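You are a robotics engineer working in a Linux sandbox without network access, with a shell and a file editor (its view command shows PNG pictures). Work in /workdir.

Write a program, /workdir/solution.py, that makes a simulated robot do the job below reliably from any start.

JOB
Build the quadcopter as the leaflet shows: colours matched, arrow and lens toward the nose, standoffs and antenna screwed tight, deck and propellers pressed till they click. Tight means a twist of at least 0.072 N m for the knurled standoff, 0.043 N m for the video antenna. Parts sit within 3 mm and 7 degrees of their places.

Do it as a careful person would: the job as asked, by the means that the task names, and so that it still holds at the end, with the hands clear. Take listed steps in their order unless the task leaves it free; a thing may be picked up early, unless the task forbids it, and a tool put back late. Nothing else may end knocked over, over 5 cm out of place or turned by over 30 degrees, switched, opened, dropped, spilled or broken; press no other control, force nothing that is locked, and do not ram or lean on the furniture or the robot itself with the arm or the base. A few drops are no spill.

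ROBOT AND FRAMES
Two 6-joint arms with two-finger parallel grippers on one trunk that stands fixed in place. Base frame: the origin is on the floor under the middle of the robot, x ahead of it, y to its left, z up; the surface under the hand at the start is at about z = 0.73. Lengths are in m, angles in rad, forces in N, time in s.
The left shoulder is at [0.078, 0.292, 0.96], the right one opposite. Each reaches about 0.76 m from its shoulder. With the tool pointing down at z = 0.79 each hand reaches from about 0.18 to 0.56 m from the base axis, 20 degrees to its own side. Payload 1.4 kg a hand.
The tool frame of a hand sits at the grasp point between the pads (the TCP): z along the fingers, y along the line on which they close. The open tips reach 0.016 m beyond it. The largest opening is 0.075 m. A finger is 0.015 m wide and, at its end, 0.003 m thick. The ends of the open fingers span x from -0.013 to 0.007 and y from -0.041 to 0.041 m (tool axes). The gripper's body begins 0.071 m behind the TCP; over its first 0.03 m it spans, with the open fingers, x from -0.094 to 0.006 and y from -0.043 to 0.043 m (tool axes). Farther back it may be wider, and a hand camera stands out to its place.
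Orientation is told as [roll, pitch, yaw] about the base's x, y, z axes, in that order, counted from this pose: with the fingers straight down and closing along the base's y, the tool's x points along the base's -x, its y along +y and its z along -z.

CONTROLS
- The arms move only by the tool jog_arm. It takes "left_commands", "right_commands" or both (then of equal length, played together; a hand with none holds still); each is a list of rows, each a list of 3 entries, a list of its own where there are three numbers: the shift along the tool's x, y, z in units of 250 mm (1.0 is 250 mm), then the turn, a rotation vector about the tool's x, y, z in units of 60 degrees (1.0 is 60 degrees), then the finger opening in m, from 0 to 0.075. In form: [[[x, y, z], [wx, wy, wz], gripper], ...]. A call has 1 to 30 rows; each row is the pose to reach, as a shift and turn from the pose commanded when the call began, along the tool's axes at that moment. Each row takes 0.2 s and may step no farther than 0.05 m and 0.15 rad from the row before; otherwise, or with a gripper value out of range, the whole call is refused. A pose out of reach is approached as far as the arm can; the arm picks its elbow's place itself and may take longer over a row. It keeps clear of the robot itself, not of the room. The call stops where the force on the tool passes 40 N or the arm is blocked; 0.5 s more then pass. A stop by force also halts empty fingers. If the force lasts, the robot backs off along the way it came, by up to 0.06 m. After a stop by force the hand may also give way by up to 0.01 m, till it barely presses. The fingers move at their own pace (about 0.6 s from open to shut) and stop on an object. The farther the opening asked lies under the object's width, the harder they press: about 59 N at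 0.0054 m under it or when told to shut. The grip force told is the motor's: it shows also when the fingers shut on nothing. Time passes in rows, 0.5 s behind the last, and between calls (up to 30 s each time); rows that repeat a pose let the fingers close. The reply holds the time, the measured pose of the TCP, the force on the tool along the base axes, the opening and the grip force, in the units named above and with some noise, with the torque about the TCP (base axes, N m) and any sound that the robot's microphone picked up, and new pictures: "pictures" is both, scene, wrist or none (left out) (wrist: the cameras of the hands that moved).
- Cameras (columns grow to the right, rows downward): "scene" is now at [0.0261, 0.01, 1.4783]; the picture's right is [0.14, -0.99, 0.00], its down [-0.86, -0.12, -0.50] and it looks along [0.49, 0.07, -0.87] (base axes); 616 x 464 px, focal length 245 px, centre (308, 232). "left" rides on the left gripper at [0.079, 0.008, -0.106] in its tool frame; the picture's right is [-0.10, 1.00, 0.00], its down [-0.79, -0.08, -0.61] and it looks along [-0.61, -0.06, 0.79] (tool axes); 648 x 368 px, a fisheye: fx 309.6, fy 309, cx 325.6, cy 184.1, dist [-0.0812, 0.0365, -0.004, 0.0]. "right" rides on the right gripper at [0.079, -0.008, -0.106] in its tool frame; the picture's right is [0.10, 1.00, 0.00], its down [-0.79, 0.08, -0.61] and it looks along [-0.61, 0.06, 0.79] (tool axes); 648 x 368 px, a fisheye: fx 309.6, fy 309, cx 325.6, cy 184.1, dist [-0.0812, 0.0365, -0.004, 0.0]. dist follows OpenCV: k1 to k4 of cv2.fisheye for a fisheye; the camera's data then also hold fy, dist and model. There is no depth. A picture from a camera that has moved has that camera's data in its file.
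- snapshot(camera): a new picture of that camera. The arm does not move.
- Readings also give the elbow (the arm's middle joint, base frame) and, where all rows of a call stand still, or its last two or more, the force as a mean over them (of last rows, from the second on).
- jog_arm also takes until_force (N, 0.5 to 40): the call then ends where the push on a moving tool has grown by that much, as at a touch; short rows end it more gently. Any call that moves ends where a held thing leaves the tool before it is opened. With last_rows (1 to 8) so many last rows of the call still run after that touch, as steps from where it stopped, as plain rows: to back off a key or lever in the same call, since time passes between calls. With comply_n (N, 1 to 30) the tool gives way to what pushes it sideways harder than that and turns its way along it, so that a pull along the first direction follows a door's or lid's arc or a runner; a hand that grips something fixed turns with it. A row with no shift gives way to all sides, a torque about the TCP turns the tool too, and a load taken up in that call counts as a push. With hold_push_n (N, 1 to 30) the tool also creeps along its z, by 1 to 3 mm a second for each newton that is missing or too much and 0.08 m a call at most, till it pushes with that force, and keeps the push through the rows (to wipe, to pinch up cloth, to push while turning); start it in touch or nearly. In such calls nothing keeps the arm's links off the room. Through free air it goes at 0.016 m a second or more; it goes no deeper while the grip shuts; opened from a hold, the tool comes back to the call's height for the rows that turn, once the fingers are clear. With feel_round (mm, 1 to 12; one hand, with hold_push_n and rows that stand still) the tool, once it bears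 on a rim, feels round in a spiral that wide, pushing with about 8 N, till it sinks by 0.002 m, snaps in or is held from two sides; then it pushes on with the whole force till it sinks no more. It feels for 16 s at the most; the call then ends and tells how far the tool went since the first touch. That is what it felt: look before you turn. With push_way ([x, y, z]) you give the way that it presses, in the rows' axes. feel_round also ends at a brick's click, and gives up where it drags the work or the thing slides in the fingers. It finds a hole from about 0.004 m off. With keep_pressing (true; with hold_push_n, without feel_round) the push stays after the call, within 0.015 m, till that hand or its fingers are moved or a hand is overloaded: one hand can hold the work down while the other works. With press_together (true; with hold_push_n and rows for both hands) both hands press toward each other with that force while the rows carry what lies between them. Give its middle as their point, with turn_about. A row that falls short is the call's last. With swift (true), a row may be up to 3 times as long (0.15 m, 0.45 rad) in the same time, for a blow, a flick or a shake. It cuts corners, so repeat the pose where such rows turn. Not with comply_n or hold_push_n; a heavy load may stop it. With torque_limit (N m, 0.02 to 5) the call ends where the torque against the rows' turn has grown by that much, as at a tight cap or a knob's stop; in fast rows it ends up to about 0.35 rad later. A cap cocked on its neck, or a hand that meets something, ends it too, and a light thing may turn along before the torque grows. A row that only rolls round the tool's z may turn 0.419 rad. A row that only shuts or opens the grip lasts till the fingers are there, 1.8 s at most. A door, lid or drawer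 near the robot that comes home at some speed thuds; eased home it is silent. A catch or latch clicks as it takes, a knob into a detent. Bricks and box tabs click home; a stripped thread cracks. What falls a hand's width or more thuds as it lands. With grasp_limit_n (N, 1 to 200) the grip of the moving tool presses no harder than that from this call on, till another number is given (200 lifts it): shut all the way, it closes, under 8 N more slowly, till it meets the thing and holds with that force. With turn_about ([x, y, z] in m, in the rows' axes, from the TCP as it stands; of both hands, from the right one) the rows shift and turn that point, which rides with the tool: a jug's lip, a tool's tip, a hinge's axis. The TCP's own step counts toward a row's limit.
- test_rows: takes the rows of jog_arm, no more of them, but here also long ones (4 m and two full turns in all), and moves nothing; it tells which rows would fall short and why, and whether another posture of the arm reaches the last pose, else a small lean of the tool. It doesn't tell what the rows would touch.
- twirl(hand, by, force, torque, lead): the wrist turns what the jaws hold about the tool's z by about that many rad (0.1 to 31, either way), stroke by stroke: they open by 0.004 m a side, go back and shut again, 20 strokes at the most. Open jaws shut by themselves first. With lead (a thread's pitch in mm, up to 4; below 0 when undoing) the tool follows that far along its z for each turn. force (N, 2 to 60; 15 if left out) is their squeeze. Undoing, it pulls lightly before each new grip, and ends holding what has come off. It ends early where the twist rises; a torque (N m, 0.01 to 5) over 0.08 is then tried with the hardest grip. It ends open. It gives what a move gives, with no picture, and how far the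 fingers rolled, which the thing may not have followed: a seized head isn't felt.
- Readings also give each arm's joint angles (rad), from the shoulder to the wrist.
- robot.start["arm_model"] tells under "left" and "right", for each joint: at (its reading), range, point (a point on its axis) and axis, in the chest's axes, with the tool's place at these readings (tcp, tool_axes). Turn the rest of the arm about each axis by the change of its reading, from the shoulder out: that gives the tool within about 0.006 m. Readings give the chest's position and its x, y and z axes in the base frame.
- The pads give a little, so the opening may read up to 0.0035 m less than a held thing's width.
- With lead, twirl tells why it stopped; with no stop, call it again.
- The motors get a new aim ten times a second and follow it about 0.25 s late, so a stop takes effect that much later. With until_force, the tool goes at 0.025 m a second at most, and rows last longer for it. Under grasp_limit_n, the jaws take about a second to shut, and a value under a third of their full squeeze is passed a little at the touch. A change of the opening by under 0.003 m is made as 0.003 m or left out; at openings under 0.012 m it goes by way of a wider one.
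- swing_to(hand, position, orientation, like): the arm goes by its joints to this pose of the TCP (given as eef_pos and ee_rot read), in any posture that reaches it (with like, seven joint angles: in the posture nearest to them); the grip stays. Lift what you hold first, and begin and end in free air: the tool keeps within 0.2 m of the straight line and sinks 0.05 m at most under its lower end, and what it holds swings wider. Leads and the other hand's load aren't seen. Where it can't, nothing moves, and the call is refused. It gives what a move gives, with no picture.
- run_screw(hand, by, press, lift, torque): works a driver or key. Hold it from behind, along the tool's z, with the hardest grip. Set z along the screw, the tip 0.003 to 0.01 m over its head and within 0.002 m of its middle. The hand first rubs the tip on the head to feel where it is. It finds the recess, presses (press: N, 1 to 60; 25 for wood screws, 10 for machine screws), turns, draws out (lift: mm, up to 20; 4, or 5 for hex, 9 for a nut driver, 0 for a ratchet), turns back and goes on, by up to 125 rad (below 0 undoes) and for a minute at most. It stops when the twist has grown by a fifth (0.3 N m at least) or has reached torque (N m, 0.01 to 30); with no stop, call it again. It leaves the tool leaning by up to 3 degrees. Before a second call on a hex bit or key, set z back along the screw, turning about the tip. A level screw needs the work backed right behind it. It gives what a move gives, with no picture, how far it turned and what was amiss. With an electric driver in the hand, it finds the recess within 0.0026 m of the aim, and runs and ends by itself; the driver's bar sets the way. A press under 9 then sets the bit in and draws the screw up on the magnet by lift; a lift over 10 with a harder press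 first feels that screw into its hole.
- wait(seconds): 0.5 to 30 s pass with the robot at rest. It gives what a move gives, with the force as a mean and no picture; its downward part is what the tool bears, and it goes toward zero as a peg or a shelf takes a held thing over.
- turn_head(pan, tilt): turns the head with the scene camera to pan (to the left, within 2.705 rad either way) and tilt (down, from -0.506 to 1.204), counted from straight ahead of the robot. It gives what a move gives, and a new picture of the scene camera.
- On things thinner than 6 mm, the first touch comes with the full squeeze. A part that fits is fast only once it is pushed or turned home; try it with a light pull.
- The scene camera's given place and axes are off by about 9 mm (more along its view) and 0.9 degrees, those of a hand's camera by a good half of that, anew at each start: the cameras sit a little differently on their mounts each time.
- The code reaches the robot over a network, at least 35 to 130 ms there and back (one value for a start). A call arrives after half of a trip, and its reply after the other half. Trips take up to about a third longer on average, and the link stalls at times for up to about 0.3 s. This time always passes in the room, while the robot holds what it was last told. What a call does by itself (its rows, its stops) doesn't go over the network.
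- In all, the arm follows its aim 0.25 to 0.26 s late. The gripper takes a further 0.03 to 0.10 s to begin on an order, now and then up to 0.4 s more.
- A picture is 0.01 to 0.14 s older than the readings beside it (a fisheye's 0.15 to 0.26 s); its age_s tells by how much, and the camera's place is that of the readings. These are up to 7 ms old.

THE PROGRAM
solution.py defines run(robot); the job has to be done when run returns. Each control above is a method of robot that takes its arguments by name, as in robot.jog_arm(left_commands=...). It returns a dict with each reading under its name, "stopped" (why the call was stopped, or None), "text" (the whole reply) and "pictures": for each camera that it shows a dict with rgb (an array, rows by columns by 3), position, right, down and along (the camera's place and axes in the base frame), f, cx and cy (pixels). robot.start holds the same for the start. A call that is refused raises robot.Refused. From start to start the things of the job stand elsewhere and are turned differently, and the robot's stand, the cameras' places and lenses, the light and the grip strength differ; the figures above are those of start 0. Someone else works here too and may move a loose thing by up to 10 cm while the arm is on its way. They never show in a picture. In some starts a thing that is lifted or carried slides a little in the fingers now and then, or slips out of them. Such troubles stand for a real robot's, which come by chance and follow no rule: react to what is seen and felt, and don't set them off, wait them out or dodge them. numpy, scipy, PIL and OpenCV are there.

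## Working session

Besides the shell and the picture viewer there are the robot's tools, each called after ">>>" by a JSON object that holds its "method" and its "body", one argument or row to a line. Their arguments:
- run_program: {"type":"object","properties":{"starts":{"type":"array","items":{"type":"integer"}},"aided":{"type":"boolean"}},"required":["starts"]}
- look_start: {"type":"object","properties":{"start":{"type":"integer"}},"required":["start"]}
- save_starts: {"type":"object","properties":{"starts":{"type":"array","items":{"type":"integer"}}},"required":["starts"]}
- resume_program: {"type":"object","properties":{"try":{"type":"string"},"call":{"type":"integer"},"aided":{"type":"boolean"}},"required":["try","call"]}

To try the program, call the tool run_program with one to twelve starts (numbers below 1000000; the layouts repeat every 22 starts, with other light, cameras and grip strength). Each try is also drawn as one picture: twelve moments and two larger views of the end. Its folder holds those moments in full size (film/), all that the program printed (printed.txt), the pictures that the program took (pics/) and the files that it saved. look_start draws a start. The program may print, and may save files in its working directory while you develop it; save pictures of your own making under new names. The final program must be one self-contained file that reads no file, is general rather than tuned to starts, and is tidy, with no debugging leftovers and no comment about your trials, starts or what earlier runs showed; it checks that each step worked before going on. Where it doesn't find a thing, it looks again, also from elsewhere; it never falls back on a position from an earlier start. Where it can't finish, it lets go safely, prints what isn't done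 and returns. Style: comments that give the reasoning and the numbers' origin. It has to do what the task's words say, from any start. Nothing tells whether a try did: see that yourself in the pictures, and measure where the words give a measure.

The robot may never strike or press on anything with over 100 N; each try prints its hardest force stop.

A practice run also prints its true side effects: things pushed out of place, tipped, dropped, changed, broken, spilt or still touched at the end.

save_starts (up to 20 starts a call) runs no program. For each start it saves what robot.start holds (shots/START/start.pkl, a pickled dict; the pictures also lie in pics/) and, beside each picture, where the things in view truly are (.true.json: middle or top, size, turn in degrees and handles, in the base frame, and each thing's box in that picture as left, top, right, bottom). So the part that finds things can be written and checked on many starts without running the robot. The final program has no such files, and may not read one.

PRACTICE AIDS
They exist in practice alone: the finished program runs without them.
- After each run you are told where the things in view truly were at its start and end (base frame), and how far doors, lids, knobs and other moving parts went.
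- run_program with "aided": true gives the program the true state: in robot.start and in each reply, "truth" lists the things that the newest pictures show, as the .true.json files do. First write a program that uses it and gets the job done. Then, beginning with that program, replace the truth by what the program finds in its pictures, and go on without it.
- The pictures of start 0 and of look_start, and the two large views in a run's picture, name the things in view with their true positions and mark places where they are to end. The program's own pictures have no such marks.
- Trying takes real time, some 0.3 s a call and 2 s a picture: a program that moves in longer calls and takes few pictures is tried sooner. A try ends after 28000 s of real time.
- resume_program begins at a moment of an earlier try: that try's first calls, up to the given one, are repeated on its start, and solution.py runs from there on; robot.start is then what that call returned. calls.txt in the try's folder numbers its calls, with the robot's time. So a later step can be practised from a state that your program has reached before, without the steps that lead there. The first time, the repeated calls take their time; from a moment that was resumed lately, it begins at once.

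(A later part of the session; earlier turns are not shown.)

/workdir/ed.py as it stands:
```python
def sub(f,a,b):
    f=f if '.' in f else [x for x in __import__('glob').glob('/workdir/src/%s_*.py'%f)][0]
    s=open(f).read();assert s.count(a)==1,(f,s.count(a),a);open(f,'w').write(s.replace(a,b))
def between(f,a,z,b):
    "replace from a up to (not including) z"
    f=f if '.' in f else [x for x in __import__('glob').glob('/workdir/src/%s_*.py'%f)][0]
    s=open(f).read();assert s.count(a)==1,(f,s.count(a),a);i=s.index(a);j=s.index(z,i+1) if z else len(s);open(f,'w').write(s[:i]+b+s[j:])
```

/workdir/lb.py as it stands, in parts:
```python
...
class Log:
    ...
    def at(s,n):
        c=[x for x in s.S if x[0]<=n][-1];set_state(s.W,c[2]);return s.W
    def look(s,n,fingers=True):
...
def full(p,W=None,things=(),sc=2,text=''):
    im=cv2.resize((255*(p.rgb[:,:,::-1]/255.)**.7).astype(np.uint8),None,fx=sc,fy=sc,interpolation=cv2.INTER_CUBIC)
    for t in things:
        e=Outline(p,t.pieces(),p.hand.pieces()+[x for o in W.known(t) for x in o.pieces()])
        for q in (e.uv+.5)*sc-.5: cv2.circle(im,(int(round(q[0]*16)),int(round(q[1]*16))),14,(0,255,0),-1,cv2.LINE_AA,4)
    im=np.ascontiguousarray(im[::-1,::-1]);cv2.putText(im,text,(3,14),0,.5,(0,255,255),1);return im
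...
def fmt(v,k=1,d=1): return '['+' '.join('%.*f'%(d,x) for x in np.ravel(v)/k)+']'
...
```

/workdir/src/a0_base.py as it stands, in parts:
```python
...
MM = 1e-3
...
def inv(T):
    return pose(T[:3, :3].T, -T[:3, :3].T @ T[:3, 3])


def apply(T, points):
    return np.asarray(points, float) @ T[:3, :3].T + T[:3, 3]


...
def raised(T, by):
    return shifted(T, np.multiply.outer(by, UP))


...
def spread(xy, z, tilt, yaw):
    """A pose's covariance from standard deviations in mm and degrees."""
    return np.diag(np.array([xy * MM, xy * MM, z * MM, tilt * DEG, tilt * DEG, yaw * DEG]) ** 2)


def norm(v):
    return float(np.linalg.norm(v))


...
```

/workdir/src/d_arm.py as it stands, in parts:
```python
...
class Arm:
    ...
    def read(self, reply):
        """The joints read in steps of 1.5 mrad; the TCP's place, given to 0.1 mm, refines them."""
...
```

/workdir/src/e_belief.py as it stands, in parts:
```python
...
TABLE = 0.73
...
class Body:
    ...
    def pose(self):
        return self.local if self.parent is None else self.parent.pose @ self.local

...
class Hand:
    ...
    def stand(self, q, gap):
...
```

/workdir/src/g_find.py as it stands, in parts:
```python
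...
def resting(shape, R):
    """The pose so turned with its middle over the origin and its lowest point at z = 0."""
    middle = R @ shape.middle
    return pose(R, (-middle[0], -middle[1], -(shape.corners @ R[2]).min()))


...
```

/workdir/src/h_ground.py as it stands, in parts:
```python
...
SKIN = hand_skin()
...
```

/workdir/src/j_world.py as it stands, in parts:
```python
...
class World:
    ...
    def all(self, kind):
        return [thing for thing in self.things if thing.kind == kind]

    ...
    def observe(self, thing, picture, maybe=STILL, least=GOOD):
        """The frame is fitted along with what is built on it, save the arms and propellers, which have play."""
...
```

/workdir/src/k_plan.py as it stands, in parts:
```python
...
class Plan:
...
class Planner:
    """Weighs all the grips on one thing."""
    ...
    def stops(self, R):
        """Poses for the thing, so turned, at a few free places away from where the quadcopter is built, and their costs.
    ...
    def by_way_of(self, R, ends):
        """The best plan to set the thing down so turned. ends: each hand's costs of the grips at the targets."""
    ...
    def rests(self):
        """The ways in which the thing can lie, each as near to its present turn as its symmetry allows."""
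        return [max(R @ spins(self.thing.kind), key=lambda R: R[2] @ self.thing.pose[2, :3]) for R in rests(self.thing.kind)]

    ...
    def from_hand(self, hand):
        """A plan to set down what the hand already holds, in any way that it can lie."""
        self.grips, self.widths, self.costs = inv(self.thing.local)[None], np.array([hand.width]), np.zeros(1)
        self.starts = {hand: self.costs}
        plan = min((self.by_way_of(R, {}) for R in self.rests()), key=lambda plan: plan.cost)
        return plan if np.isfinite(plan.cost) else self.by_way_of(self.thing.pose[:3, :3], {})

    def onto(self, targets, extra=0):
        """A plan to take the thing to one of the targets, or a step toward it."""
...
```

```bash
cd /workdir && ./lq 026_140 1035 1215 130 | grep -v "fit red arm"| head -150
```

```text
1039 fit deck q0.60 n349 [0.6 -0.3 0.1][0.1 0.2 0.1]
1039 frame at [362.7 -70.7 730.5] 0.5
1039 fit battery q0.80 n169 [-0.9 -0.6 0.4][0.6 -0.8 -0.2]
1039 sits True [-0.3 0.3 -0.8][0.6 -0.4 0.1]
1039 fit battery q0.80 n168 [0.1 0.2 0.3][0.2 -0.3 -0.2]
1039 STEP red propeller cpu 150
1039 plan red propeller [588 336 739] left lean 15 cost 4.0 to 1 [451 21 769] pad [0.0 0.0 10.8] w 13
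1043 fit red propeller q0.93 n171 [0.1 1.2 0.2][0.0 0.2 0.2]
1046 descended 1 [0.8 0.9 -2.1] F [2.7 0.6 -0.6]
1047 gripped, gap 13.5 of 13.1
1051 fit red propeller q0.56 n159 SHIFT [-1.1 -0.0 -2.2][-0.1 0.4 0.3]
1051 off seat [1.2 2.8 30.5][0.3 0.7 -0.6]
1054 at [0.0 2.3 9.3] F [1.5 -0.1 5.2]
1058 at [2.6 -1.0 9.2] F [-0.4 -0.4 4.6]
1060 fit red propeller q0.51 n162 [0.0 0.0 0.0][0.0 0.0 0.0]
1060 fit red propeller q0.51 n162 [0.2 0.1 -0.6][-0.2 0.3 0.1]
1060 fit red propeller q0.50 n164 [1.8 0.1 -0.3][-0.1 20.2 -0.0]
1060 fit red propeller q0.28 n100 [0.0 0.0 0.0][0.0 0.0 0.0]
1060 fit red propeller q0.29 n164 [0.0 0.0 0.0][0.0 0.0 0.0]
1060 fit red propeller q0.22 n88 [0.0 0.0 0.0][0.0 0.0 0.0]
1060 fit red propeller q0.24 n111 [0.0 0.0 0.0][0.0 0.0 0.0]
1060 fit red propeller q0.24 n119 [0.0 0.0 0.0][0.0 0.0 0.0]
1060 fit red propeller q0.30 n136 [0.0 0.0 0.0][0.0 0.0 0.0]
1060 fit red propeller q0.25 n150 [0.0 0.0 0.0][0.0 0.0 0.0]
1060 fit red propeller q0.20 n138 [0.0 0.0 0.0][0.0 0.0 0.0]
1060 fit red propeller q0.18 n169 [0.0 0.0 0.0][0.0 0.0 0.0]
1060 fit red propeller q0.21 n164 [0.0 0.0 0.0][0.0 0.0 0.0]
1060 fit red propeller q0.16 n200 [0.0 0.0 0.0][0.0 0.0 0.0]
1060 fit red propeller q0.20 n208 [0.0 0.0 0.0][0.0 0.0 0.0]
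1060 fit red propeller q0.15 n236 [0.0 0.0 0.0][0.0 0.0 0.0]
1060 off seat [1.0 -0.9 13.3][0.0 -0.4 0.2]
1062 at [0.3 -1.4 9.2] F [-1.8 1.1 4.0]
1065 at [-1.5 -0.4 8.9] F [-1.4 0.0 4.0]
1068 at [-1.3 0.7 9.2] F [-2.0 1.4 5.2]
1070 fit red propeller q0.55 n159 [0.1 0.0 -0.2][-0.1 0.1 0.0]
1070 off seat [-2.7 2.7 12.7][0.7 0.5 0.1]
1072 at [1.9 -0.2 9.4] F [0.4 0.0 3.9]
1075 at [1.2 -0.9 9.3] F [-1.3 1.4 3.1]
1078 at [-0.8 0.7 9.2] F [-0.4 0.6 4.6]
1080 fit red propeller q0.52 n160 [0.0 0.0 0.0][0.0 0.0 0.0]
1080 fit red propeller q0.52 n160 [-0.2 -0.0 0.3][-0.0 -0.2 -0.0]
1080 fit red propeller q0.50 n157 [0.0 0.0 0.0][0.0 0.0 0.0]
1080 fit red propeller q0.34 n114 [0.0 0.0 0.0][0.0 0.0 0.0]
1080 fit red propeller q0.32 n163 [0.0 0.0 0.0][0.0 0.0 0.0]
1080 fit red propeller q0.22 n74 [0.0 0.0 0.0][0.0 0.0 0.0]
1080 fit red propeller q0.27 n111 [0.0 0.0 0.0][0.0 0.0 0.0]
1080 fit red propeller q0.25 n113 [0.0 0.0 0.0][0.0 0.0 0.0]
1080 fit red propeller q0.16 n160 [0.0 0.0 0.0][0.0 0.0 0.0]
1080 fit red propeller q0.26 n142 [0.0 0.0 0.0][0.0 0.0 0.0]
1080 fit red propeller q0.18 n149 [0.0 0.0 0.0][0.0 0.0 0.0]
1080 fit red propeller q0.20 n146 [0.0 0.0 0.0][0.0 0.0 0.0]
1080 fit red propeller q0.22 n166 [0.0 0.0 0.0][0.0 0.0 0.0]
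1080 fit red propeller q0.17 n200 [0.0 0.0 0.0][0.0 0.0 0.0]
1080 fit red propeller q0.17 n214 [0.0 0.0 0.0][0.0 0.0 0.0]
1080 fit red propeller q0.14 n229 [0.0 0.0 0.0][0.0 0.0 0.0]
1080 off seat [-2.2 1.7 13.6][0.2 0.4 0.1]
1082 at [-1.6 1.5 9.0] F [-2.3 0.4 4.6]
1085 at [0.8 -0.0 9.1] F [1.0 -1.8 5.6]
1088 at [1.2 -0.8 9.2] F [0.6 -1.2 4.2]
1090 fit red propeller q0.52 n158 [0.0 0.0 0.0][0.0 0.0 0.0]
1090 fit red propeller q0.52 n158 [0.1 0.0 -0.0][-0.4 -0.0 0.1]
1090 fit red propeller q0.50 n151 [1.8 0.1 -0.1][-0.4 20.1 0.0]
1090 fit red propeller q0.27 n91 [0.0 0.0 0.0][0.0 0.0 0.0]
1090 fit red propeller q0.29 n159 [0.0 0.0 0.0][0.0 0.0 0.0]
1090 fit red propeller q0.24 n85 [0.0 0.0 0.0][0.0 0.0 0.0]
1090 fit red propeller q0.24 n113 [0.0 0.0 0.0][0.0 0.0 0.0]
1090 fit red propeller q0.23 n116 [0.0 0.0 0.0][0.0 0.0 0.0]
1090 fit red propeller q0.19 n129 [0.0 0.0 0.0][0.0 0.0 0.0]
1090 fit red propeller q0.18 n150 [0.0 0.0 0.0][0.0 0.0 0.0]
1090 fit red propeller q0.20 n151 [0.0 0.0 0.0][0.0 0.0 0.0]
1090 fit red propeller q0.22 n147 [0.0 0.0 0.0][0.0 0.0 0.0]
1090 fit red propeller q0.21 n154 [0.0 0.0 0.0][0.0 0.0 0.0]
1090 fit red propeller q0.16 n194 [0.0 0.0 0.0][0.0 0.0 0.0]
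1090 fit red propeller q0.17 n212 [0.0 0.0 0.0][0.0 0.0 0.0]
1090 fit red propeller q0.13 n228 [0.0 0.0 0.0][0.0 0.0 0.0]
1090 off seat [-0.9 1.6 13.1][0.3 -0.0 0.2]
1092 at [0.3 -0.1 9.3] F [0.2 0.2 3.6]
1095 at [1.0 0.2 9.1] F [-0.4 0.8 4.3]
1098 at [-0.3 -0.9 9.1] F [-0.6 0.6 3.5]
1100 fit red propeller q0.53 n159 [0.0 0.0 0.0][0.0 0.0 0.0]
1100 fit red propeller q0.53 n160 [-0.1 -0.0 0.2][0.0 -0.2 0.0]
1100 fit red propeller q0.55 n150 [1.7 0.1 -0.0][-0.0 19.9 0.0]
1100 fit red propeller q0.35 n115 [0.0 0.0 0.0][0.0 0.0 0.0]
1100 fit red propeller q0.31 n156 [0.0 0.0 0.0][0.0 0.0 0.0]
1100 fit red propeller q0.23 n85 [0.0 0.0 0.0][0.0 0.0 0.0]
1100 fit red propeller q0.26 n113 [0.0 0.0 0.0][0.0 0.0 0.0]
1100 fit red propeller q0.25 n118 [0.0 0.0 0.0][0.0 0.0 0.0]
1100 fit red propeller q0.16 n156 [0.0 0.0 0.0][0.0 0.0 0.0]
1100 fit red propeller q0.25 n140 [0.0 0.0 0.0][0.0 0.0 0.0]
1100 fit red propeller q0.17 n146 [0.0 0.0 0.0][0.0 0.0 0.0]
1100 fit red propeller q0.16 n173 [0.0 0.0 0.0][0.0 0.0 0.0]
1100 fit red propeller q0.20 n166 [0.0 0.0 0.0][0.0 0.0 0.0]
1100 fit red propeller q0.19 n181 [0.0 0.0 0.0][0.0 0.0 0.0]
1100 fit red propeller q0.15 n212 [0.0 0.0 0.0][0.0 0.0 0.0]
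1100 fit red propeller q0.15 n231 [0.0 0.0 0.0][0.0 0.0 0.0]
1100 off seat [-1.7 2.9 13.9][0.6 0.1 0.3]
1102 at [-1.0 0.8 8.8] F [-2.3 1.4 4.8]
1102 TROUBLE the red propeller doesn't go on
1102 STEP red propeller cpu 154
1104 descended 1 [0.0 -0.9 -0.2] F [0.8 -0.5 3.0]
1107 look_at [451 24 788]
1117 sits False [-15.6 -5.9 -39.6][108.3 77.0 -12.9]
1117 missing []
1117 plan red propeller [436 17 739] left lean 132 cost inf to 0 [452 23 769] pad [0.0 0.0 6.3] w 13
1117 TROUBLE no grip fits the red propeller
1117 STEP red propeller cpu 164
1117 look_at [436 17 739]
1124 missing ['red propeller']
1124 look_everywhere
1158 sits False [10.5 -18.3 -30.7][44.8 -24.9 -151.3]
1158 missing []
1158 plan red propeller [463 5 747] right lean 27 cost 13.1 to 2 [275 -162 770] pad [-3.3 -3.3 12.3] w 13
1162 fit red propeller q0.28 n187 [0.0 0.0 0.0][0.0 0.0 0.0]
1162 fit red propeller q0.28 n187 [0.0 0.0 0.0][0.0 0.0 0.0]
1162 TROUBLE the red propeller isn't where it was
1162 STEP red propeller cpu 183
1163 look_at [463 5 747]
1170 missing ['red propeller']
1170 look_everywhere
1203 sits False [23.3 -26.7 -38.1][56.6 105.7 16.0]
1203 missing []
1208 fit red propeller q0.11 n160 [0.0 0.0 0.0][0.0 0.0 0.0]
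1208 fit red propeller q0.24 n61 [0.0 0.0 0.0][0.0 0.0 0.0]
1208 TROUBLE the red propeller isn't where it was
1208 STEP red propeller cpu 199
1209 look_at [476 -4 740]
```

```bash
cd /workdir && sed -n 40,70p lb.py; cat > e2.py <<'EOF'
exec(open('lb.py').read())
L=Log('026_140');ims=[]
for n in (1043,1051,1100,1110,1113,1116):
    W,h,p=L.look(n);t=[t for t in W.all('red propeller') if t.place][0] if n>1045 else min(W.all('red propeller'),key=lambda t:norm(t.middle-h.pose[:3,3]))
    if n==1051: W.observe(t,p,spread(3,3,3,5))
    ims.append(full(p,W,[t],1,str(n)))
cv2.imwrite('v/a.png',np.vstack([np.hstack(ims[i:i+2]) for i in (0,2,4)]))
EOF
./py e2.py
```

```text
def crop(p,at,size=300,half=75,text='',W=None,things=()):
    im=full(p,W,things,2);uv=p.project(np.array([at]))[0]*2;H,Wd=im.shape[:2];c=np.array([Wd-uv[0],H-uv[1]])
    M=np.array([[1,0,2*half-c[0]],[0,1,2*half-c[1]]])*size/(4*half);im=cv2.warpAffine(im,M,(size,size),flags=cv2.INTER_CUBIC);cv2.putText(im,text,(3,14),0,.5,(0,255,255),1);return im
def sheet(ims,cols):
    ims=list(ims)+[ims[0]*0]*(-len(ims)%cols);cv2.imwrite('v/a.png',np.vstack([np.hstack(ims[k:k+cols]) for k in range(0,len(ims),cols)]))
def nearest(W,kind,at): return min(W.all(kind),key=lambda t:norm(t.middle-at))
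```

View /workdir/v/a.png

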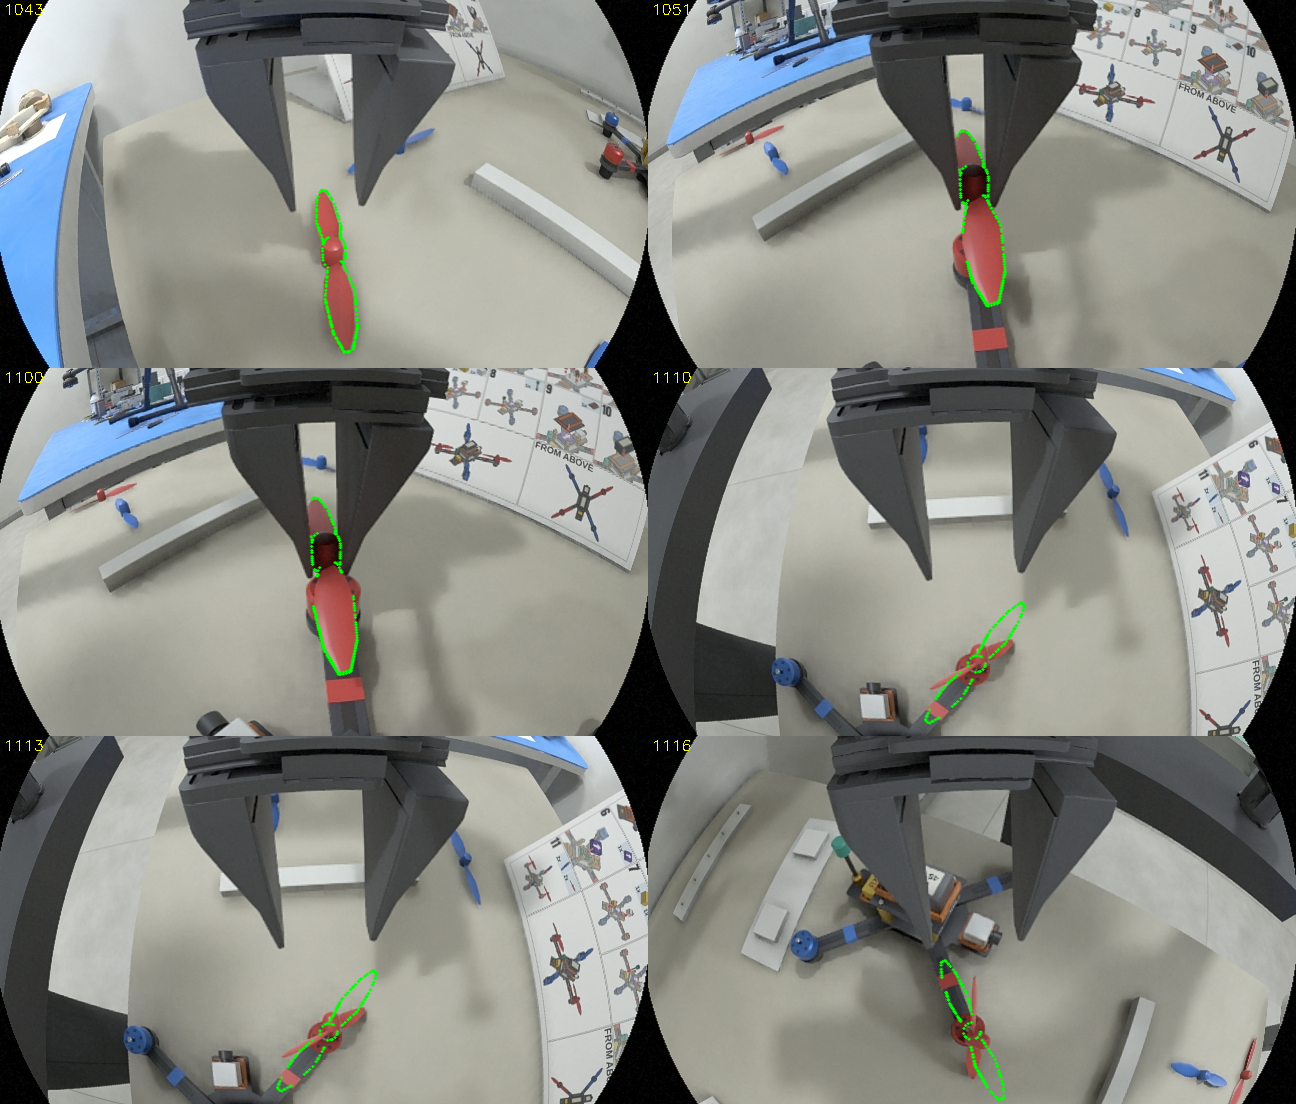

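```bash
cd /workdir && cat > e2.py <<'EOF'
exec(open('lb.py').read())
L=Log('026_140');W=L.at(1102)
for h in W.hands: h.arm.read(L.C[1102][2]);h.stand(h.arm.q,h.arm.gap)
for n in (1103,1104,1105): print(n,L.C[n][0],L.C[n][2]['text'][:300].replace('\n',' '),len(list(L.C[n][1].values())[0]))
h=[h for h in W.hands if h.held][0];t=h.held;print(h.name,h.gap,h.width,fmt(t.local[:3,3],MM),t.local.round(2))
P=Planner(W,t);plan=P.from_hand(h);print(plan.cost)
P=Planner(W,t)
for R in P.rests():
    st,aw=P.stops(R);print(len(st))
    if len(st):
        T=st[0]@inv(t.local);print(R.round(2),'lowest skin',(apply(T,SKIN[:,:3])[:,2].min()-TABLE)/MM)
EOF
./py e2.py; sed -n 175,315p src/j_world.py
```

```text
1103 jog_arm clock: 2169.0 left_eef_pos: [0.4534, 0.0294, 0.8389] left_ee_rot: [-0.003, -0.275, 0.844] left_ft_force: [0.8, -0.9, -0.3] left_wrist_torque: [0.0, 0.0, 0.01] left_finger_gap: 0.0132 left_finger_force: 53.0 left_joint angles: [0.609, 0.89, 0.0, 1.087, 1.127, 1.845, 1.447] left_elbow: [0.2449, 0.1709 4
1104 jog_arm clock: 2172.5 left_eef_pos: [0.4534, 0.0277, 0.7948] left_ee_rot: [-0.003, -0.276, 0.843] left_ft_force: [0.8, -0.5, 3.0] left_wrist_torque: [0.02, 0.01, 0.02] left_finger_gap: 0.0132 left_finger_force: 53.5 left_joint angles: [0.611, 0.942, 0.0, 1.166, 0.997, 1.845, 1.449] left_elbow: [0.2509, 0.16 12
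1105 jog_arm clock: 2173.5 left_eef_pos: [0.4535, 0.0284, 0.7951] left_ee_rot: [-0.002, -0.276, 0.845] left_ft_force: [-1.2, 0.0, -1.7] left_wrist_torque: [0.0, 0.02, -0.01] left_finger_gap: 0.0132 left_finger_force: 53.6 left_joint angles: [0.611, 0.944, 0.0, 1.164, 0.998, 1.845, 1.449] left_elbow: [0.252, 0.16 2
left 0.0132 0.0131 [-0.9 -0.0 14.8] [[ 0.96  0.01 -0.27 -0.  ]
 [ 0.01 -1.   -0.   -0.  ]
 [-0.27  0.   -0.96  0.01]
 [ 0.    0.    0.    1.  ]]
inf
70
[[1. 0. 0.]
 [0. 1. 0.]
 [0. 0. 1.]] lowest skin -2.7370348340512995
65
[[-1.    0.03  0.04]
 [ 0.03 -0.46  0.89]
 [ 0.04  0.89  0.46]] lowest skin 0.2907944635359705
69
[[-1.   -0.02 -0.02]
 [-0.02  0.19  0.98]
 [-0.02  0.98 -0.19]] lowest skin -59.963978482068356
            if appraised > max(least, merit + self.doubt(thing)) and quality <= SURE:
                best, quality, merit = self.belief.save(), appraised, appraised - self.doubt(thing)
        self.belief.restore(best or before)
        thing.hints = [apply(T, thing.shape.middle) for _, T in ranked[:2]]
        if best:
            thing.quality, thing.found, thing.stud = quality, True, 0.0
            if thing.kind == "standoff":
                self.tell_ends(thing, self.views(thing, pictures)[:5])
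        return thing.found

    def doubt(self, thing):
        """What counts against the thing's present place: a look-alike may lie where it was missed before,
        and where another of its kind is known, it is that one."""
        twins = [other for other in self.known(thing) if other.kind == thing.kind and norm(other.middle - thing.middle) < 0.015]
        return len(twins) + 0.08 * any(norm(thing.middle - at) < 0.012 for at in thing.missed)

    def onto_others(self, thing, T, others):
        """The pose on the table, raised onto what is known to lie there."""
        x, y, _ = apply(T, thing.shape.points[thing.shape.rank < 60 / len(thing.shape.rank)]).T
        near = [other for other in others if norm(other.middle - T[:3, 3]) < other.shape.radius + 2 * thing.shape.radius]
        tops = np.max([TABLE + 0 * x] + [heights(other.shape, other.pose, x, y)[0] for other in near], axis=0)
        return T if thing.kind in FIXED or thing is self.frame else raised(T, np.percentile(tops, 60) - TABLE)

    def turns_of(self, thing, T):
        n, centre = TURNS.get(thing.kind, 1), pose(None, apply(T, thing.shape.middle))
        angles = np.arange(1, n) * 2 * np.pi / n / SYMMETRY.get(thing.kind, 1)
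        return [centre @ pose(rot_z(a)) @ inv(centre) @ T for a in angles]

    def leans_of(self, thing, T):
        """Poses with one side, or all of it, up on something about 10 mm high, and poses rolled about its x."""
        lean, middle = 0.008 / thing.shape.radius, apply(T, thing.shape.middle)
        turns = [rot_of(lean * np.array([np.cos(a), np.sin(a), 0])) @ T[:3, :3] for a in np.arange(6) * np.pi / 3]
        turns += [T[:3, :3] @ rot_x(a * DEG) for a in (-36, -18, 18, 36) if thing.kind.endswith(("arm", "propeller"))]
        return [raised(T, 0.009)] + [shifted(resting(thing.shape, R), (*middle[:2], TABLE)) for R in turns]

    def tell_ends(self, standoff, pictures):
        """Turns a standoff end for end if its stud is at the other one. The steel has nearly the table's colour, but
        from the side it is a ridge, and on the end face it is brighter than the brass, where the bore is darker."""
        middle, axis = apply(standoff.pose, (0, 0, 0.015)), standoff.pose[:3, 2]
        for picture in pictures:
            picture.recall()
            sight = middle - picture.eye
            for way in (1, -1):
                along, across = way * np.array([15, 17, 18, 19, 20]) * MM, np.array([-1, 0, 1, -4.3, -3.5, 3.5, 4.3]) * MM
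                points = middle + along[:, None, None] * axis + across[:, None] * unit(np.cross(axis, sight))
                colour = sample(picture.colour, picture.project(points))
                ridge, facing = colour[:, :3].mean(axis=1) - colour[:, 3:].mean(axis=1), -way * axis @ unit(sight)
                signs = (np.clip(facing / 0.4, 0, 1) * ridge[0, 0]
                         + max(1 - abs(facing) / 0.5, 0) * (np.abs(ridge[1:, 0]) - 2 * ridge[1:, 2]).mean())
                standoff.stud += way * np.clip(signs, -0.3, 0.3) * 0.3 / norm(sight)
        if standoff.stud < 0:
            standoff.stud *= -1
            standoff.local = standoff.local @ pose(rot_y(np.pi), (0, 0, 0.03))

    def overlapping(self, thing):
        """The other things that are over or under this one."""
        x, y, _ = apply(thing.pose, thing.shape.points[thing.shape.rank < 150 / len(thing.shape.rank)]).T
        return [other for other in self.known(thing, *self.load(thing)) if norm(other.middle - thing.middle) < other.shape.radius + thing.shape.radius
                and (heights(other.shape, other.pose, x, y)[0] > 0).any()]

    def bottom(self, thing):
        """The height of the thing's underside beneath its middle."""
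        return TABLE - self.unrest(thing)[0]

    def unrest(self, thing):
        """How far the thing would have to rise and tip to rest on the bare table."""
        T = thing.pose
        downs = np.vstack([spins(thing.kind) @ -R[2] for R in rests(thing.kind)])
        down = downs[np.argmin(downs @ T[2, :3])]
        height = ((thing.shape.corners - thing.shape.middle) @ down).max()
        return np.r_[TABLE + height - thing.middle[2], vector_of(swing(T[:3, :3] @ down, -UP))[:2]]

    def propped(self, thing):
        """Whether a loose thing seems to lie on something that isn't known."""
        return thing.kind not in FIXED and not thing.built and self.bottom(thing) > TABLE + 0.003 and not self.overlapping(thing)

    def lay(self, thing):
        """A thing that seems to rest on the bare table in one of its stable ways does so exactly."""
        miss = self.unrest(thing)
        H, noise = thing.motion(thing.middle)[2:5], np.diag(np.array([0.3 * MM, 0.3 * DEG, 0.3 * DEG]) ** 2)
        if miss @ np.linalg.solve(H @ self.belief.P @ H.T + 9 * noise, miss) < 20 and not self.overlapping(thing):
            self.belief.update(H, np.linalg.inv(noise), np.linalg.solve(noise, miss))

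    def calibrate(self, pictures):
        """Sets the hands' errors by things that are easy to tell and lie flat, found in single pictures."""
        for hand in self.hands:
            own, cells = [picture for picture in pictures if picture.hand is hand], []
            for picture in own:
                picture.recall()
                cells.append(picture.small[picture.bare(0.33, 0.62, 0.42)])
            cells = np.vstack(cells)
            hand.white = np.median(cells / cells.mean(axis=1, keepdims=True), axis=0).astype(np.float32)
            self.find_fingers(hand, [picture.develop() for picture in own[:2]])
        for picture in pictures:
            self.observe_fingers(picture.develop())
            chart, seen = None, 0
            for thing in sorted(self.things, key=lambda thing: not thing.found):
                if thing.found:
                    seen += bool(self.views(thing, [picture])) and self.observe(thing, picture).quality > GOOD
                elif thing.kind in LANDMARKS and seen < 3:
                    chart = chart or Chart([picture], picture.eye[:2] - (0.15, 0.33), picture.eye[:2] + (0.4, 0.33))
                    seen += self.search(thing, chart, rests(thing.kind)[:1], GOOD + 0.04, 1)

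    def take_stock(self, pictures):
        self.calibrate(pictures)
        chart = Chart(pictures)
        self.table = chart.table()
        chart.bound(self.table)
        for thing in self.things:
            thing.found, thing.quality = False, 0.0
        self.leaflet.put(None, find_leaflet(pictures), STILL)
        self.leaflet.found = True
        self.gather(self.things, chart)

    def gather(self, things, chart):
        """Looks for these things. Sure finds come first, so that no poorer look-alike takes their places.
        One that was seen before may have fallen and lie in any way."""
        for least in (SURE, GOOD + 0.04):
            for thing in things:
                ways = rests(thing.kind)
                usual, fallen = [ways[thing.kind == "standoff"]], thing.quality and thing is not self.frame
                if not thing.found and (least == SURE or not fallen):
                    self.search(thing, chart, usual, least)
                if not thing.found and fallen:
                    self.search(thing, chart, ways, least, 12)
        for thing in things:
            if thing.found:
                self.lay(thing)

    def review(self, pictures, chart):
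        """Checks the loose things that the pictures show, and looks for all that are missing."""
        chart.bound(self.table)
        doubted = []
        for thing in self.known():
            views = self.views(thing, pictures)[:3] if thing.kind not in FIXED and not thing.built else []
            if len(views) > 1 and not sum(self.follow(thing, picture, NUDGED) for picture in views):
                thing.found = False
                doubted.append(thing)
        self.gather([thing for thing in self.things if not thing.found and thing.kind not in FIXED], chart)
        for thing in doubted:  # what isn't seen anywhere else may just be hidden
            thing.found = True
```

View /workdir/runs/026_start148/film.png

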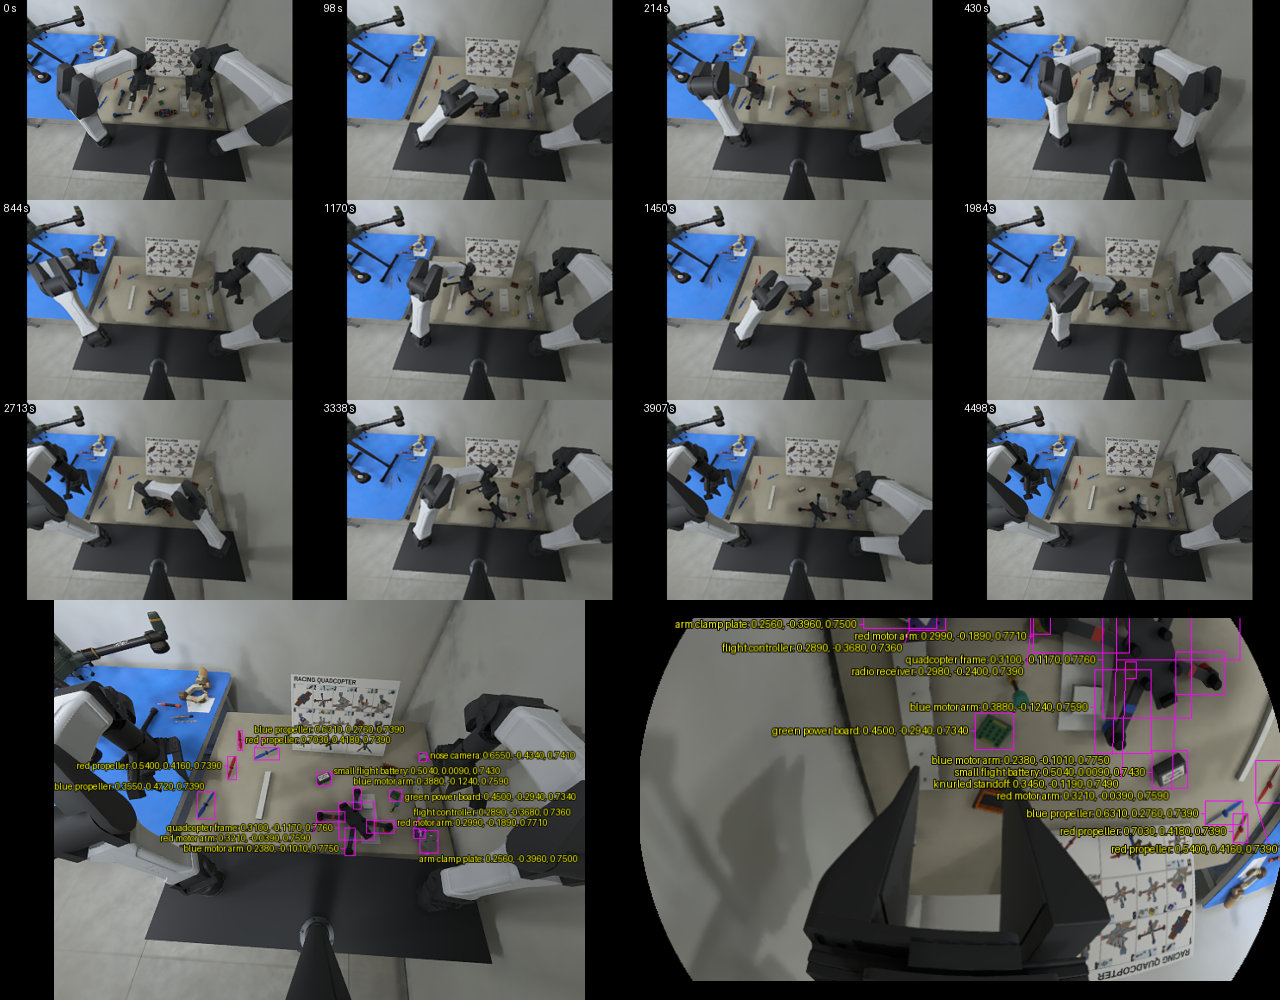

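```bash
cd /workdir && cat > e1.py <<'EOF'
from ed import *
between('k','    def from_hand(self, hand):','    def onto(self','''    def from_hand(self, hand):
        """A plan to set down what the hand already holds, in any way that it can lie, or else as it hangs.
        Where the fingertips reach below it, it is let go as much higher."""
        self.widths, self.costs, self.starts, plans = np.array([hand.width]), np.zeros(1), {hand: np.zeros(1)}, []
        for R, extra in [(R, 0) for R in self.rests()] + [(self.thing.pose[:3, :3], 50)]:
            T = resting(self.thing.shape, R)
            lift = max(0.0012 - apply(T @ inv(self.thing.local), SKIN[:, :3])[:, 2].min(), 0)
            self.grips = (inv(T) @ raised(T @ inv(self.thing.local), lift))[None]
            plan = self.by_way_of(R, {})
            if np.isfinite(plan.cost):
                plans.append(Plan(plan.cost + extra + (lift / 0.002) ** 2, goal=raised(plan.goal, lift)))
        return min(plans, key=lambda plan: plan.cost, default=Plan())

''')
EOF
./py e1.py && ./mk && cat > e2.py <<'EOF'
exec(open('lb.py').read())
L=Log('026_140');W=L.at(1102)
for h in W.hands: h.arm.read(L.C[1102][2]);h.stand(h.arm.q,h.arm.gap)
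h=[h for h in W.hands if h.held][0];t=h.held
plan=Planner(W,t).from_hand(h);print(plan.cost,plan.goal.round(3))
EOF
./py e2.py; cat src/g_find.py; grep -n "^SURE\|^GOOD\|FAIR" src/f_see.py src/e_belief.py | head; cat boot.py | head -40; ./lq 026_148 34 190 150 | grep -E "STEP|look_|missing|plan"
```

```text
7.277999000554825 [[-1.   -0.    0.    0.36]
 [ 0.   -1.    0.    0.09]
 [ 0.    0.    1.    0.73]
 [ 0.    0.    0.    1.  ]]


# ---------------------------------------------------------------------------
# Finding things: the pictures are laid over each other on a chart of the table,
# each shape's view from above is tried all over it, and the best places are
# checked by fitting the shape's edges.
# ---------------------------------------------------------------------------

CELL = 0.003
LEVELS = np.array([0, 8, 16, 24, 36, 60]) * MM


def heights(shape, T, x, y):
    """The height and paint of a shape's top at these places; -1 and 0 beside it."""
    eye = apply(T, shape.middle) + 8 * UP
    rays = unit(np.stack([x - eye[0], y - eye[1], np.full(x.shape, -8.0)], axis=-1)).reshape(-1, 3)
    depth, paint, _ = cast([(shape, T)], eye, rays)
    return np.where(depth < 9, eye[2] + depth * rays[:, 2], -1).reshape(x.shape), paint.reshape(x.shape)


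def resting(shape, R):
    """The pose so turned with its middle over the origin and its lowest point at z = 0."""
    middle = R @ shape.middle
    return pose(R, (-middle[0], -middle[1], -(shape.corners @ R[2]).min()))


def pattern(shape, T):
    """For each paint seen from above, and for the table around: points on it, their levels, and its weight."""
    fine = max(0.0015, shape.radius / 50)
    x, y = np.meshgrid(*[np.arange(-shape.radius - 0.012, shape.radius + 0.012, fine)] * 2, indexing="ij")
    z, paint = heights(shape, T, x, y)
    beside = cv2.distanceTransform((z < 0).astype(np.uint8), cv2.DIST_L2, 3) * fine
    groups = []
    for k in np.unique(paint):
        mask = (paint == k) & (z < 0.09) if k else (beside > 0.004) & (beside < 0.006 + fine)
        inner = cv2.erode(mask.astype(np.uint8), np.ones((2, 2), np.uint8)) > 0
        if not k or inner.sum() * fine ** 2 > 20e-6:
            i = np.flatnonzero(inner if k else mask)
            weight = len(i) ** 0.25
            i = i[np.argsort(np.arange(len(i)) * 0.618034 % 1)[:36]]
            groups.append((k, np.c_[x.flat[i], y.flat[i]], np.abs(z.flat[i][:, None] - LEVELS).argmin(axis=1), weight))
    return groups


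class Chart:
    def __init__(self, pictures, low=(0.08, -0.72), high=(1.04, 0.72)):
        self.x, self.y = np.meshgrid(*[np.arange(a, b, CELL, dtype=np.float32) for a, b in zip(low, high)], indexing="ij")
        self.views, self.sights, self.layers = [], {}, {}
        self.inside = np.ones(self.x.shape)
        for picture in pictures:
            picture.recall()
            self.views.append((picture, picture.back.astype(np.float32), picture.free()))

    def blend(self, value_at, level=0, unseen=0.0):
        """A value for each cell at that level, from the values at its pixels in the pictures. Near views count most."""
        if level not in self.sights:
            points = np.dstack([self.x, self.y, np.full_like(self.x, TABLE + LEVELS[level])])
            self.sights[level] = []
            for picture, back, free in self.views:
                P = cv2.transform(points, back[:3])
                uv = picture.lens.project(P).astype(np.float32)
                weight = picture.lens.shows(uv) * sample(free, uv, cv2.INTER_NEAREST) * (0.16 / (P * P).sum(axis=2)) ** 3
                self.sights[level].append((picture, uv, weight))
        total = sum(weight * value_at(picture, uv) for picture, uv, weight in self.sights[level])
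        return (total + 0.025 * unseen) / (sum(weight for _, _, weight in self.sights[level]) + 0.025)

    def layer(self, paint, level):
        """How surely each cell has that paint at that level."""
        if (paint, level) not in self.layers:
            self.layers[paint, level] = self.blend(lambda picture, uv: picture.likeness(paint, uv), level, 0.2)
        return self.layers[paint, level]

    def taken(self, things, paint=None):
        """The cells that these things cover, or only their parts that look like that paint. The leaflet shows all paints."""
        mask = np.zeros(self.x.shape, np.uint8)
        for thing in things:
            for hull, own in zip(thing.shape.hulls, thing.shape.paint):
                if paint is None or ALIKE[paint, own] or thing.kind == "leaflet":
                    cells = (apply(thing.pose, hull)[:, 1::-1] - (self.y[0, 0], self.x[0, 0])) / CELL
                    cv2.fillConvexPoly(mask, cv2.convexHull(np.rint(cells).astype(np.int32)), 1)
        return (cv2.dilate(mask, np.ones((3, 3), np.uint8)) > 0) | (self.inside < -0.012)

    def bound(self, table):
        """How far each cell is from the table's rim, or from where no hand reaches."""
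        half = SHAPES["table"].high
        self.inside = np.minimum.reduce([self.x - table[0] + half[0], 0.83 - self.x, half[1] - np.abs(self.y - table[1])])

    def places(self, kind, shape, R, known, count):
        """The best few (score, pose) for that kind, lying so turned, that the known things don't account for."""
        rest, rivals = resting(shape, R), [thing for thing in known if thing.kind not in FLAT or kind in FLAT]
        groups, taken = pattern(shape, rest), self.taken(known)
        main = max(groups[1:], key=lambda group: group[3])[0]
        pad = int(shape.radius / CELL) + 6
        stacks, possible = [], np.pad(np.ones(taken.shape, bool), pad)
        for paint, points, levels, _ in groups:
            used, levels[:] = np.unique(levels, return_inverse=True)
            if paint:
                stack = np.where(self.taken(rivals, paint), 0.2, [self.layer(paint, level) for level in used])
            else:
                stack = [np.where(self.taken(rivals, main), 0.6, np.minimum(np.where(taken, 0.6, self.layer(0, 0)), 1.1 - self.layer(main, 0)))]
            stacks.append(np.pad(np.array(stack, np.float32), ((0, 0), (pad, pad), (pad, pad))))
            reach = 2 * int(np.linalg.norm(points, axis=1).min() / CELL) + 5
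            possible &= cv2.dilate(stacks[-1].max(axis=0), np.ones((reach, reach), np.uint8)) > 0.4
        cells = np.flatnonzero(possible)
        period = 2 * np.pi / (SYMMETRY.get(kind, 1) if R[2, 2] > 0.9 else 1)
        yaws = np.arange(0, period, min(0.005 / shape.radius, 0.2))
        scores = np.zeros((len(yaws), len(cells)), np.float32)
        for (_, points, levels, weight), stack in zip(groups, stacks):
            for score, yaw in zip(scores, yaws):
                offsets = np.rint(points @ rot_z(yaw)[:2, :2].T / CELL).astype(int) @ (stack.shape[2], 1) + levels * stack[0].size
                score += weight * np.log(sum(stack.take(cells + offset) for offset in offsets) / len(offsets) + 0.05)
        scores = np.exp(scores / sum(group[3] for group in groups)) - 0.05
        at = np.c_[np.unravel_index(cells, possible.shape)] * CELL + (self.x[0, 0], self.y[0, 0]) - pad * CELL
        best, found = scores.max(axis=0) - 4 * np.maximum(0.025 - np.pad(self.inside, pad, "edge").flat[cells], 0), []
        while len(found) < count and len(cells) and best.max() > 0.3:
            i = best.argmax()
            found.append((best[i], pose(rot_z(yaws[scores[:, i].argmax()]), (*at[i], TABLE)) @ rest))
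            apart = np.linalg.norm(at - at[i], axis=1)
            best = np.where(apart < 0.008 + shape.radius / 4, 0, best - 0.04 * (apart < 0.1))
        return found

    def table(self):
        """The middle of the table's top. Its sides are where its colour is inside but not outside; toward the
        robot the floor may be as bright as the table, but it is bluer."""
        across = self.layer(0, 0)[(self.x[:, 0] > 0.32) & (self.x[:, 0] < 0.7)].mean(axis=0)
        side = np.r_[np.full(6, -1.0), np.ones(6), np.zeros(int(SHAPES["table"].high[1] / CELL) - 6)]
        y = self.y[0, np.convolve(across - 0.5, np.r_[side, side[::-1]], "same").argmax()]
        hue = np.median(self.blend(lambda picture, uv: sample(picture.hue[..., 1], uv))[:, np.abs(self.y[0] - y) < 0.38], axis=1)
        near = self.x[(hue < -0.022) & (self.x[:, 0] < 0.34), 0].max(initial=0.14)
        return np.array([near + SHAPES["table"].high[0], y, TABLE])


def find_leaflet(pictures):
    """The pose at which the leaflet's figures are darkest against its blank spots."""
    spots = np.array([(0, y, z) for y, z in FIGURES + BLANKS]) @ LEAFLET_LEAN.T * MM
    best, reach = np.array([0.66, 0.0, 0.0]), np.array([0.2, 0.28, 0.5])
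    for counts in ((41, 57, 17), (9, 9, 9)):
        tries = best + reach * np.stack(np.meshgrid(*[np.linspace(-1, 1, n) for n in counts]), axis=-1).reshape(-1, 3)
        c, s = np.cos(tries[:, 2:]), np.sin(tries[:, 2:])
        points = np.dstack([tries[:, :1] + c * spots[:, 0] - s * spots[:, 1], tries[:, 1:2] + s * spots[:, 0] + c * spots[:, 1],
                            TABLE + 0 * c + spots[:, 2]]).astype(np.float32).reshape(counts[0], -1, 3)
        total, weight = 0, 0.3
        for picture in pictures:
            picture.recall()
            if picture.camera[0, 2] > 0.4 and picture.eye[0] > 0.2:
                uv = picture.lens.project(cv2.transform(points, picture.back[:3]))
                seen = picture.lens.shows(uv) * sample(picture.free(), uv, cv2.INTER_NEAREST)
                darkness = cv2.GaussianBlur(picture.level, (0, 0), 12) - cv2.GaussianBlur(picture.level, (0, 0), 3)
                total, weight = total + seen * np.clip(sample(darkness, uv), -0.08, 0.15), weight + seen
        darkness = (total / weight).reshape(len(tries), -1)
        score = darkness[:, :len(FIGURES)].mean(axis=1) - darkness[:, len(FIGURES):].mean(axis=1)
        best, reach = tries[score.argmax()], 3 * reach / counts
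    return pose(rot_z(best[2]), (*best[:2], TABLE))
src/f_see.py:10:SURE, GOOD, FAIR = 0.68, 0.5, 0.42
exec(open('dev.py').read())
S9=[44,45,46,47,48,49,57,58,59,60,61,62]
SA=S9+[50,51,52,53,54,55,78,63]
def load(s,run=None,n=16):
    run=run or ('009' if s in S9 else '015')
    C=calls(f'{run}_start{s}');W=World([Arm(n,C[0][2]) for n in('left','right')]);pics=[]
    for name,kw,r,*_ in C[1:]:
        if name=='snapshot':
            h=W.hands[kw['camera']=='right'];p=Picture(h,r['pictures'][h.name]);p.beside=W.hands[kw['camera']!='right'].pieces();pics.append(p)
            if len(pics)==n: break
        else:
            for h in W.hands: h.arm.read(r);h.stand(h.arm.q,h.arm.gap)
    return W,pics
KEEP=('stud','local','errors','found','quality','built','white','q','gap')
def state(W):
    B=W.belief.bodies
    return W.belief.P.copy(),[{**{k:v for k,v in vars(b).items() if k in KEEP},'_p':B.index(b.parent) if getattr(b,'parent',None) is not None else None} for b in B],W.table,W.site
def set_state(W,st):
    B=W.belief.bodies;W.belief.P=st[0].astype(float);W.table,W.site=st[2:4]
    for b,v in zip(B,st[1]):
        v=dict(v);p=v.pop('_p');vars(b).update(v)
        if hasattr(b,'parent'): b.parent=None if p is None else B[p]
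    for h in W.hands: h.correct(0)
def reload(s,pics=True):
    if pics: W,pics=load(s)
    else:
        r=pickle.load(open('shots/0/start.pkl','rb'));W=World([Arm(n,r) for n in('left','right')]);pics=[]
    set_state(W,pickle.load(open(f'v/w{s}.pkl','rb')))
    for p in pics: p.recall();p.develop()
    return W,pics
def rays_at(lens,uv):
    flat=(uv-lens.centre)/lens.f;a=np.linspace(0,1.5,200);off=np.interp(np.linalg.norm(flat,axis=-1),lens.bent(a),a)[...,None]
    return np.concatenate([unit(flat)*np.sin(off),np.cos(off)],axis=-1)
def pixels(p,pieces,others):
    m=p.covered(pieces);v,u=np.nonzero(cv2.dilate(m,np.ones((5,5),np.uint8)));r=rays_at(p.lens,np.c_[u,v].astype(float))@p.camera[:3,:3].T
    d,pa,n=cast(pieces,p.eye,r);d2=cast(others,p.eye,r)[0];pa=np.where(d<d2,pa,0)
    lab=np.zeros(m.shape,np.uint8);lab[v,u]=pa;k=np.ones((3,3),np.uint8)
    ok=(cv2.erode(lab,k)==cv2.dilate(lab,k))[v,u]&(pa>0)&p.lens.shows(np.c_[u,v])
    return np.c_[pa,n[:,2],p.level[v,u],p.hue[v,u]][ok]
def compare(W,s,least=.66):
34 STEP red arm cpu 18
34 plan power board [380 10 734] right lean 0 cost 5.2 to None [450 -290 730] pad [0.0 0.0 9.9] w 36
54 plan frame [293 -30 745] left lean 0 cost 2.1 to 0 [370 20 730] pad [0.0 0.0 17.3] w 64
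73 plan red arm [350 153 748] left lean 0 cost 3.1 to 0 [370 18 730] pad [62.8 0.0 20.6] w 16
91 STEP red arm cpu 28
91 plan red arm [561 130 748] left lean 15 cost 3.4 to 0 [369 18 730] pad [59.6 0.0 21.3] w 16
111 STEP blue arm cpu 31
111 plan blue arm [256 290 748] left lean 23 cost 3.9 to 0 [369 18 730] pad [65.9 0.0 20.6] w 16
132 STEP blue arm cpu 33
132 plan blue arm [397 334 748] left lean 15 cost 3.2 to 0 [369 18 730] pad [62.8 0.0 20.6] w 16
155 STEP clamp plate cpu 35
155 look_everywhere
188 missing []
188 plan clamp plate [369 24 748] left lean 7 cost 8.4 to 2 [369 18 751] pad [-13.0 0.0 25.6] w 29
```

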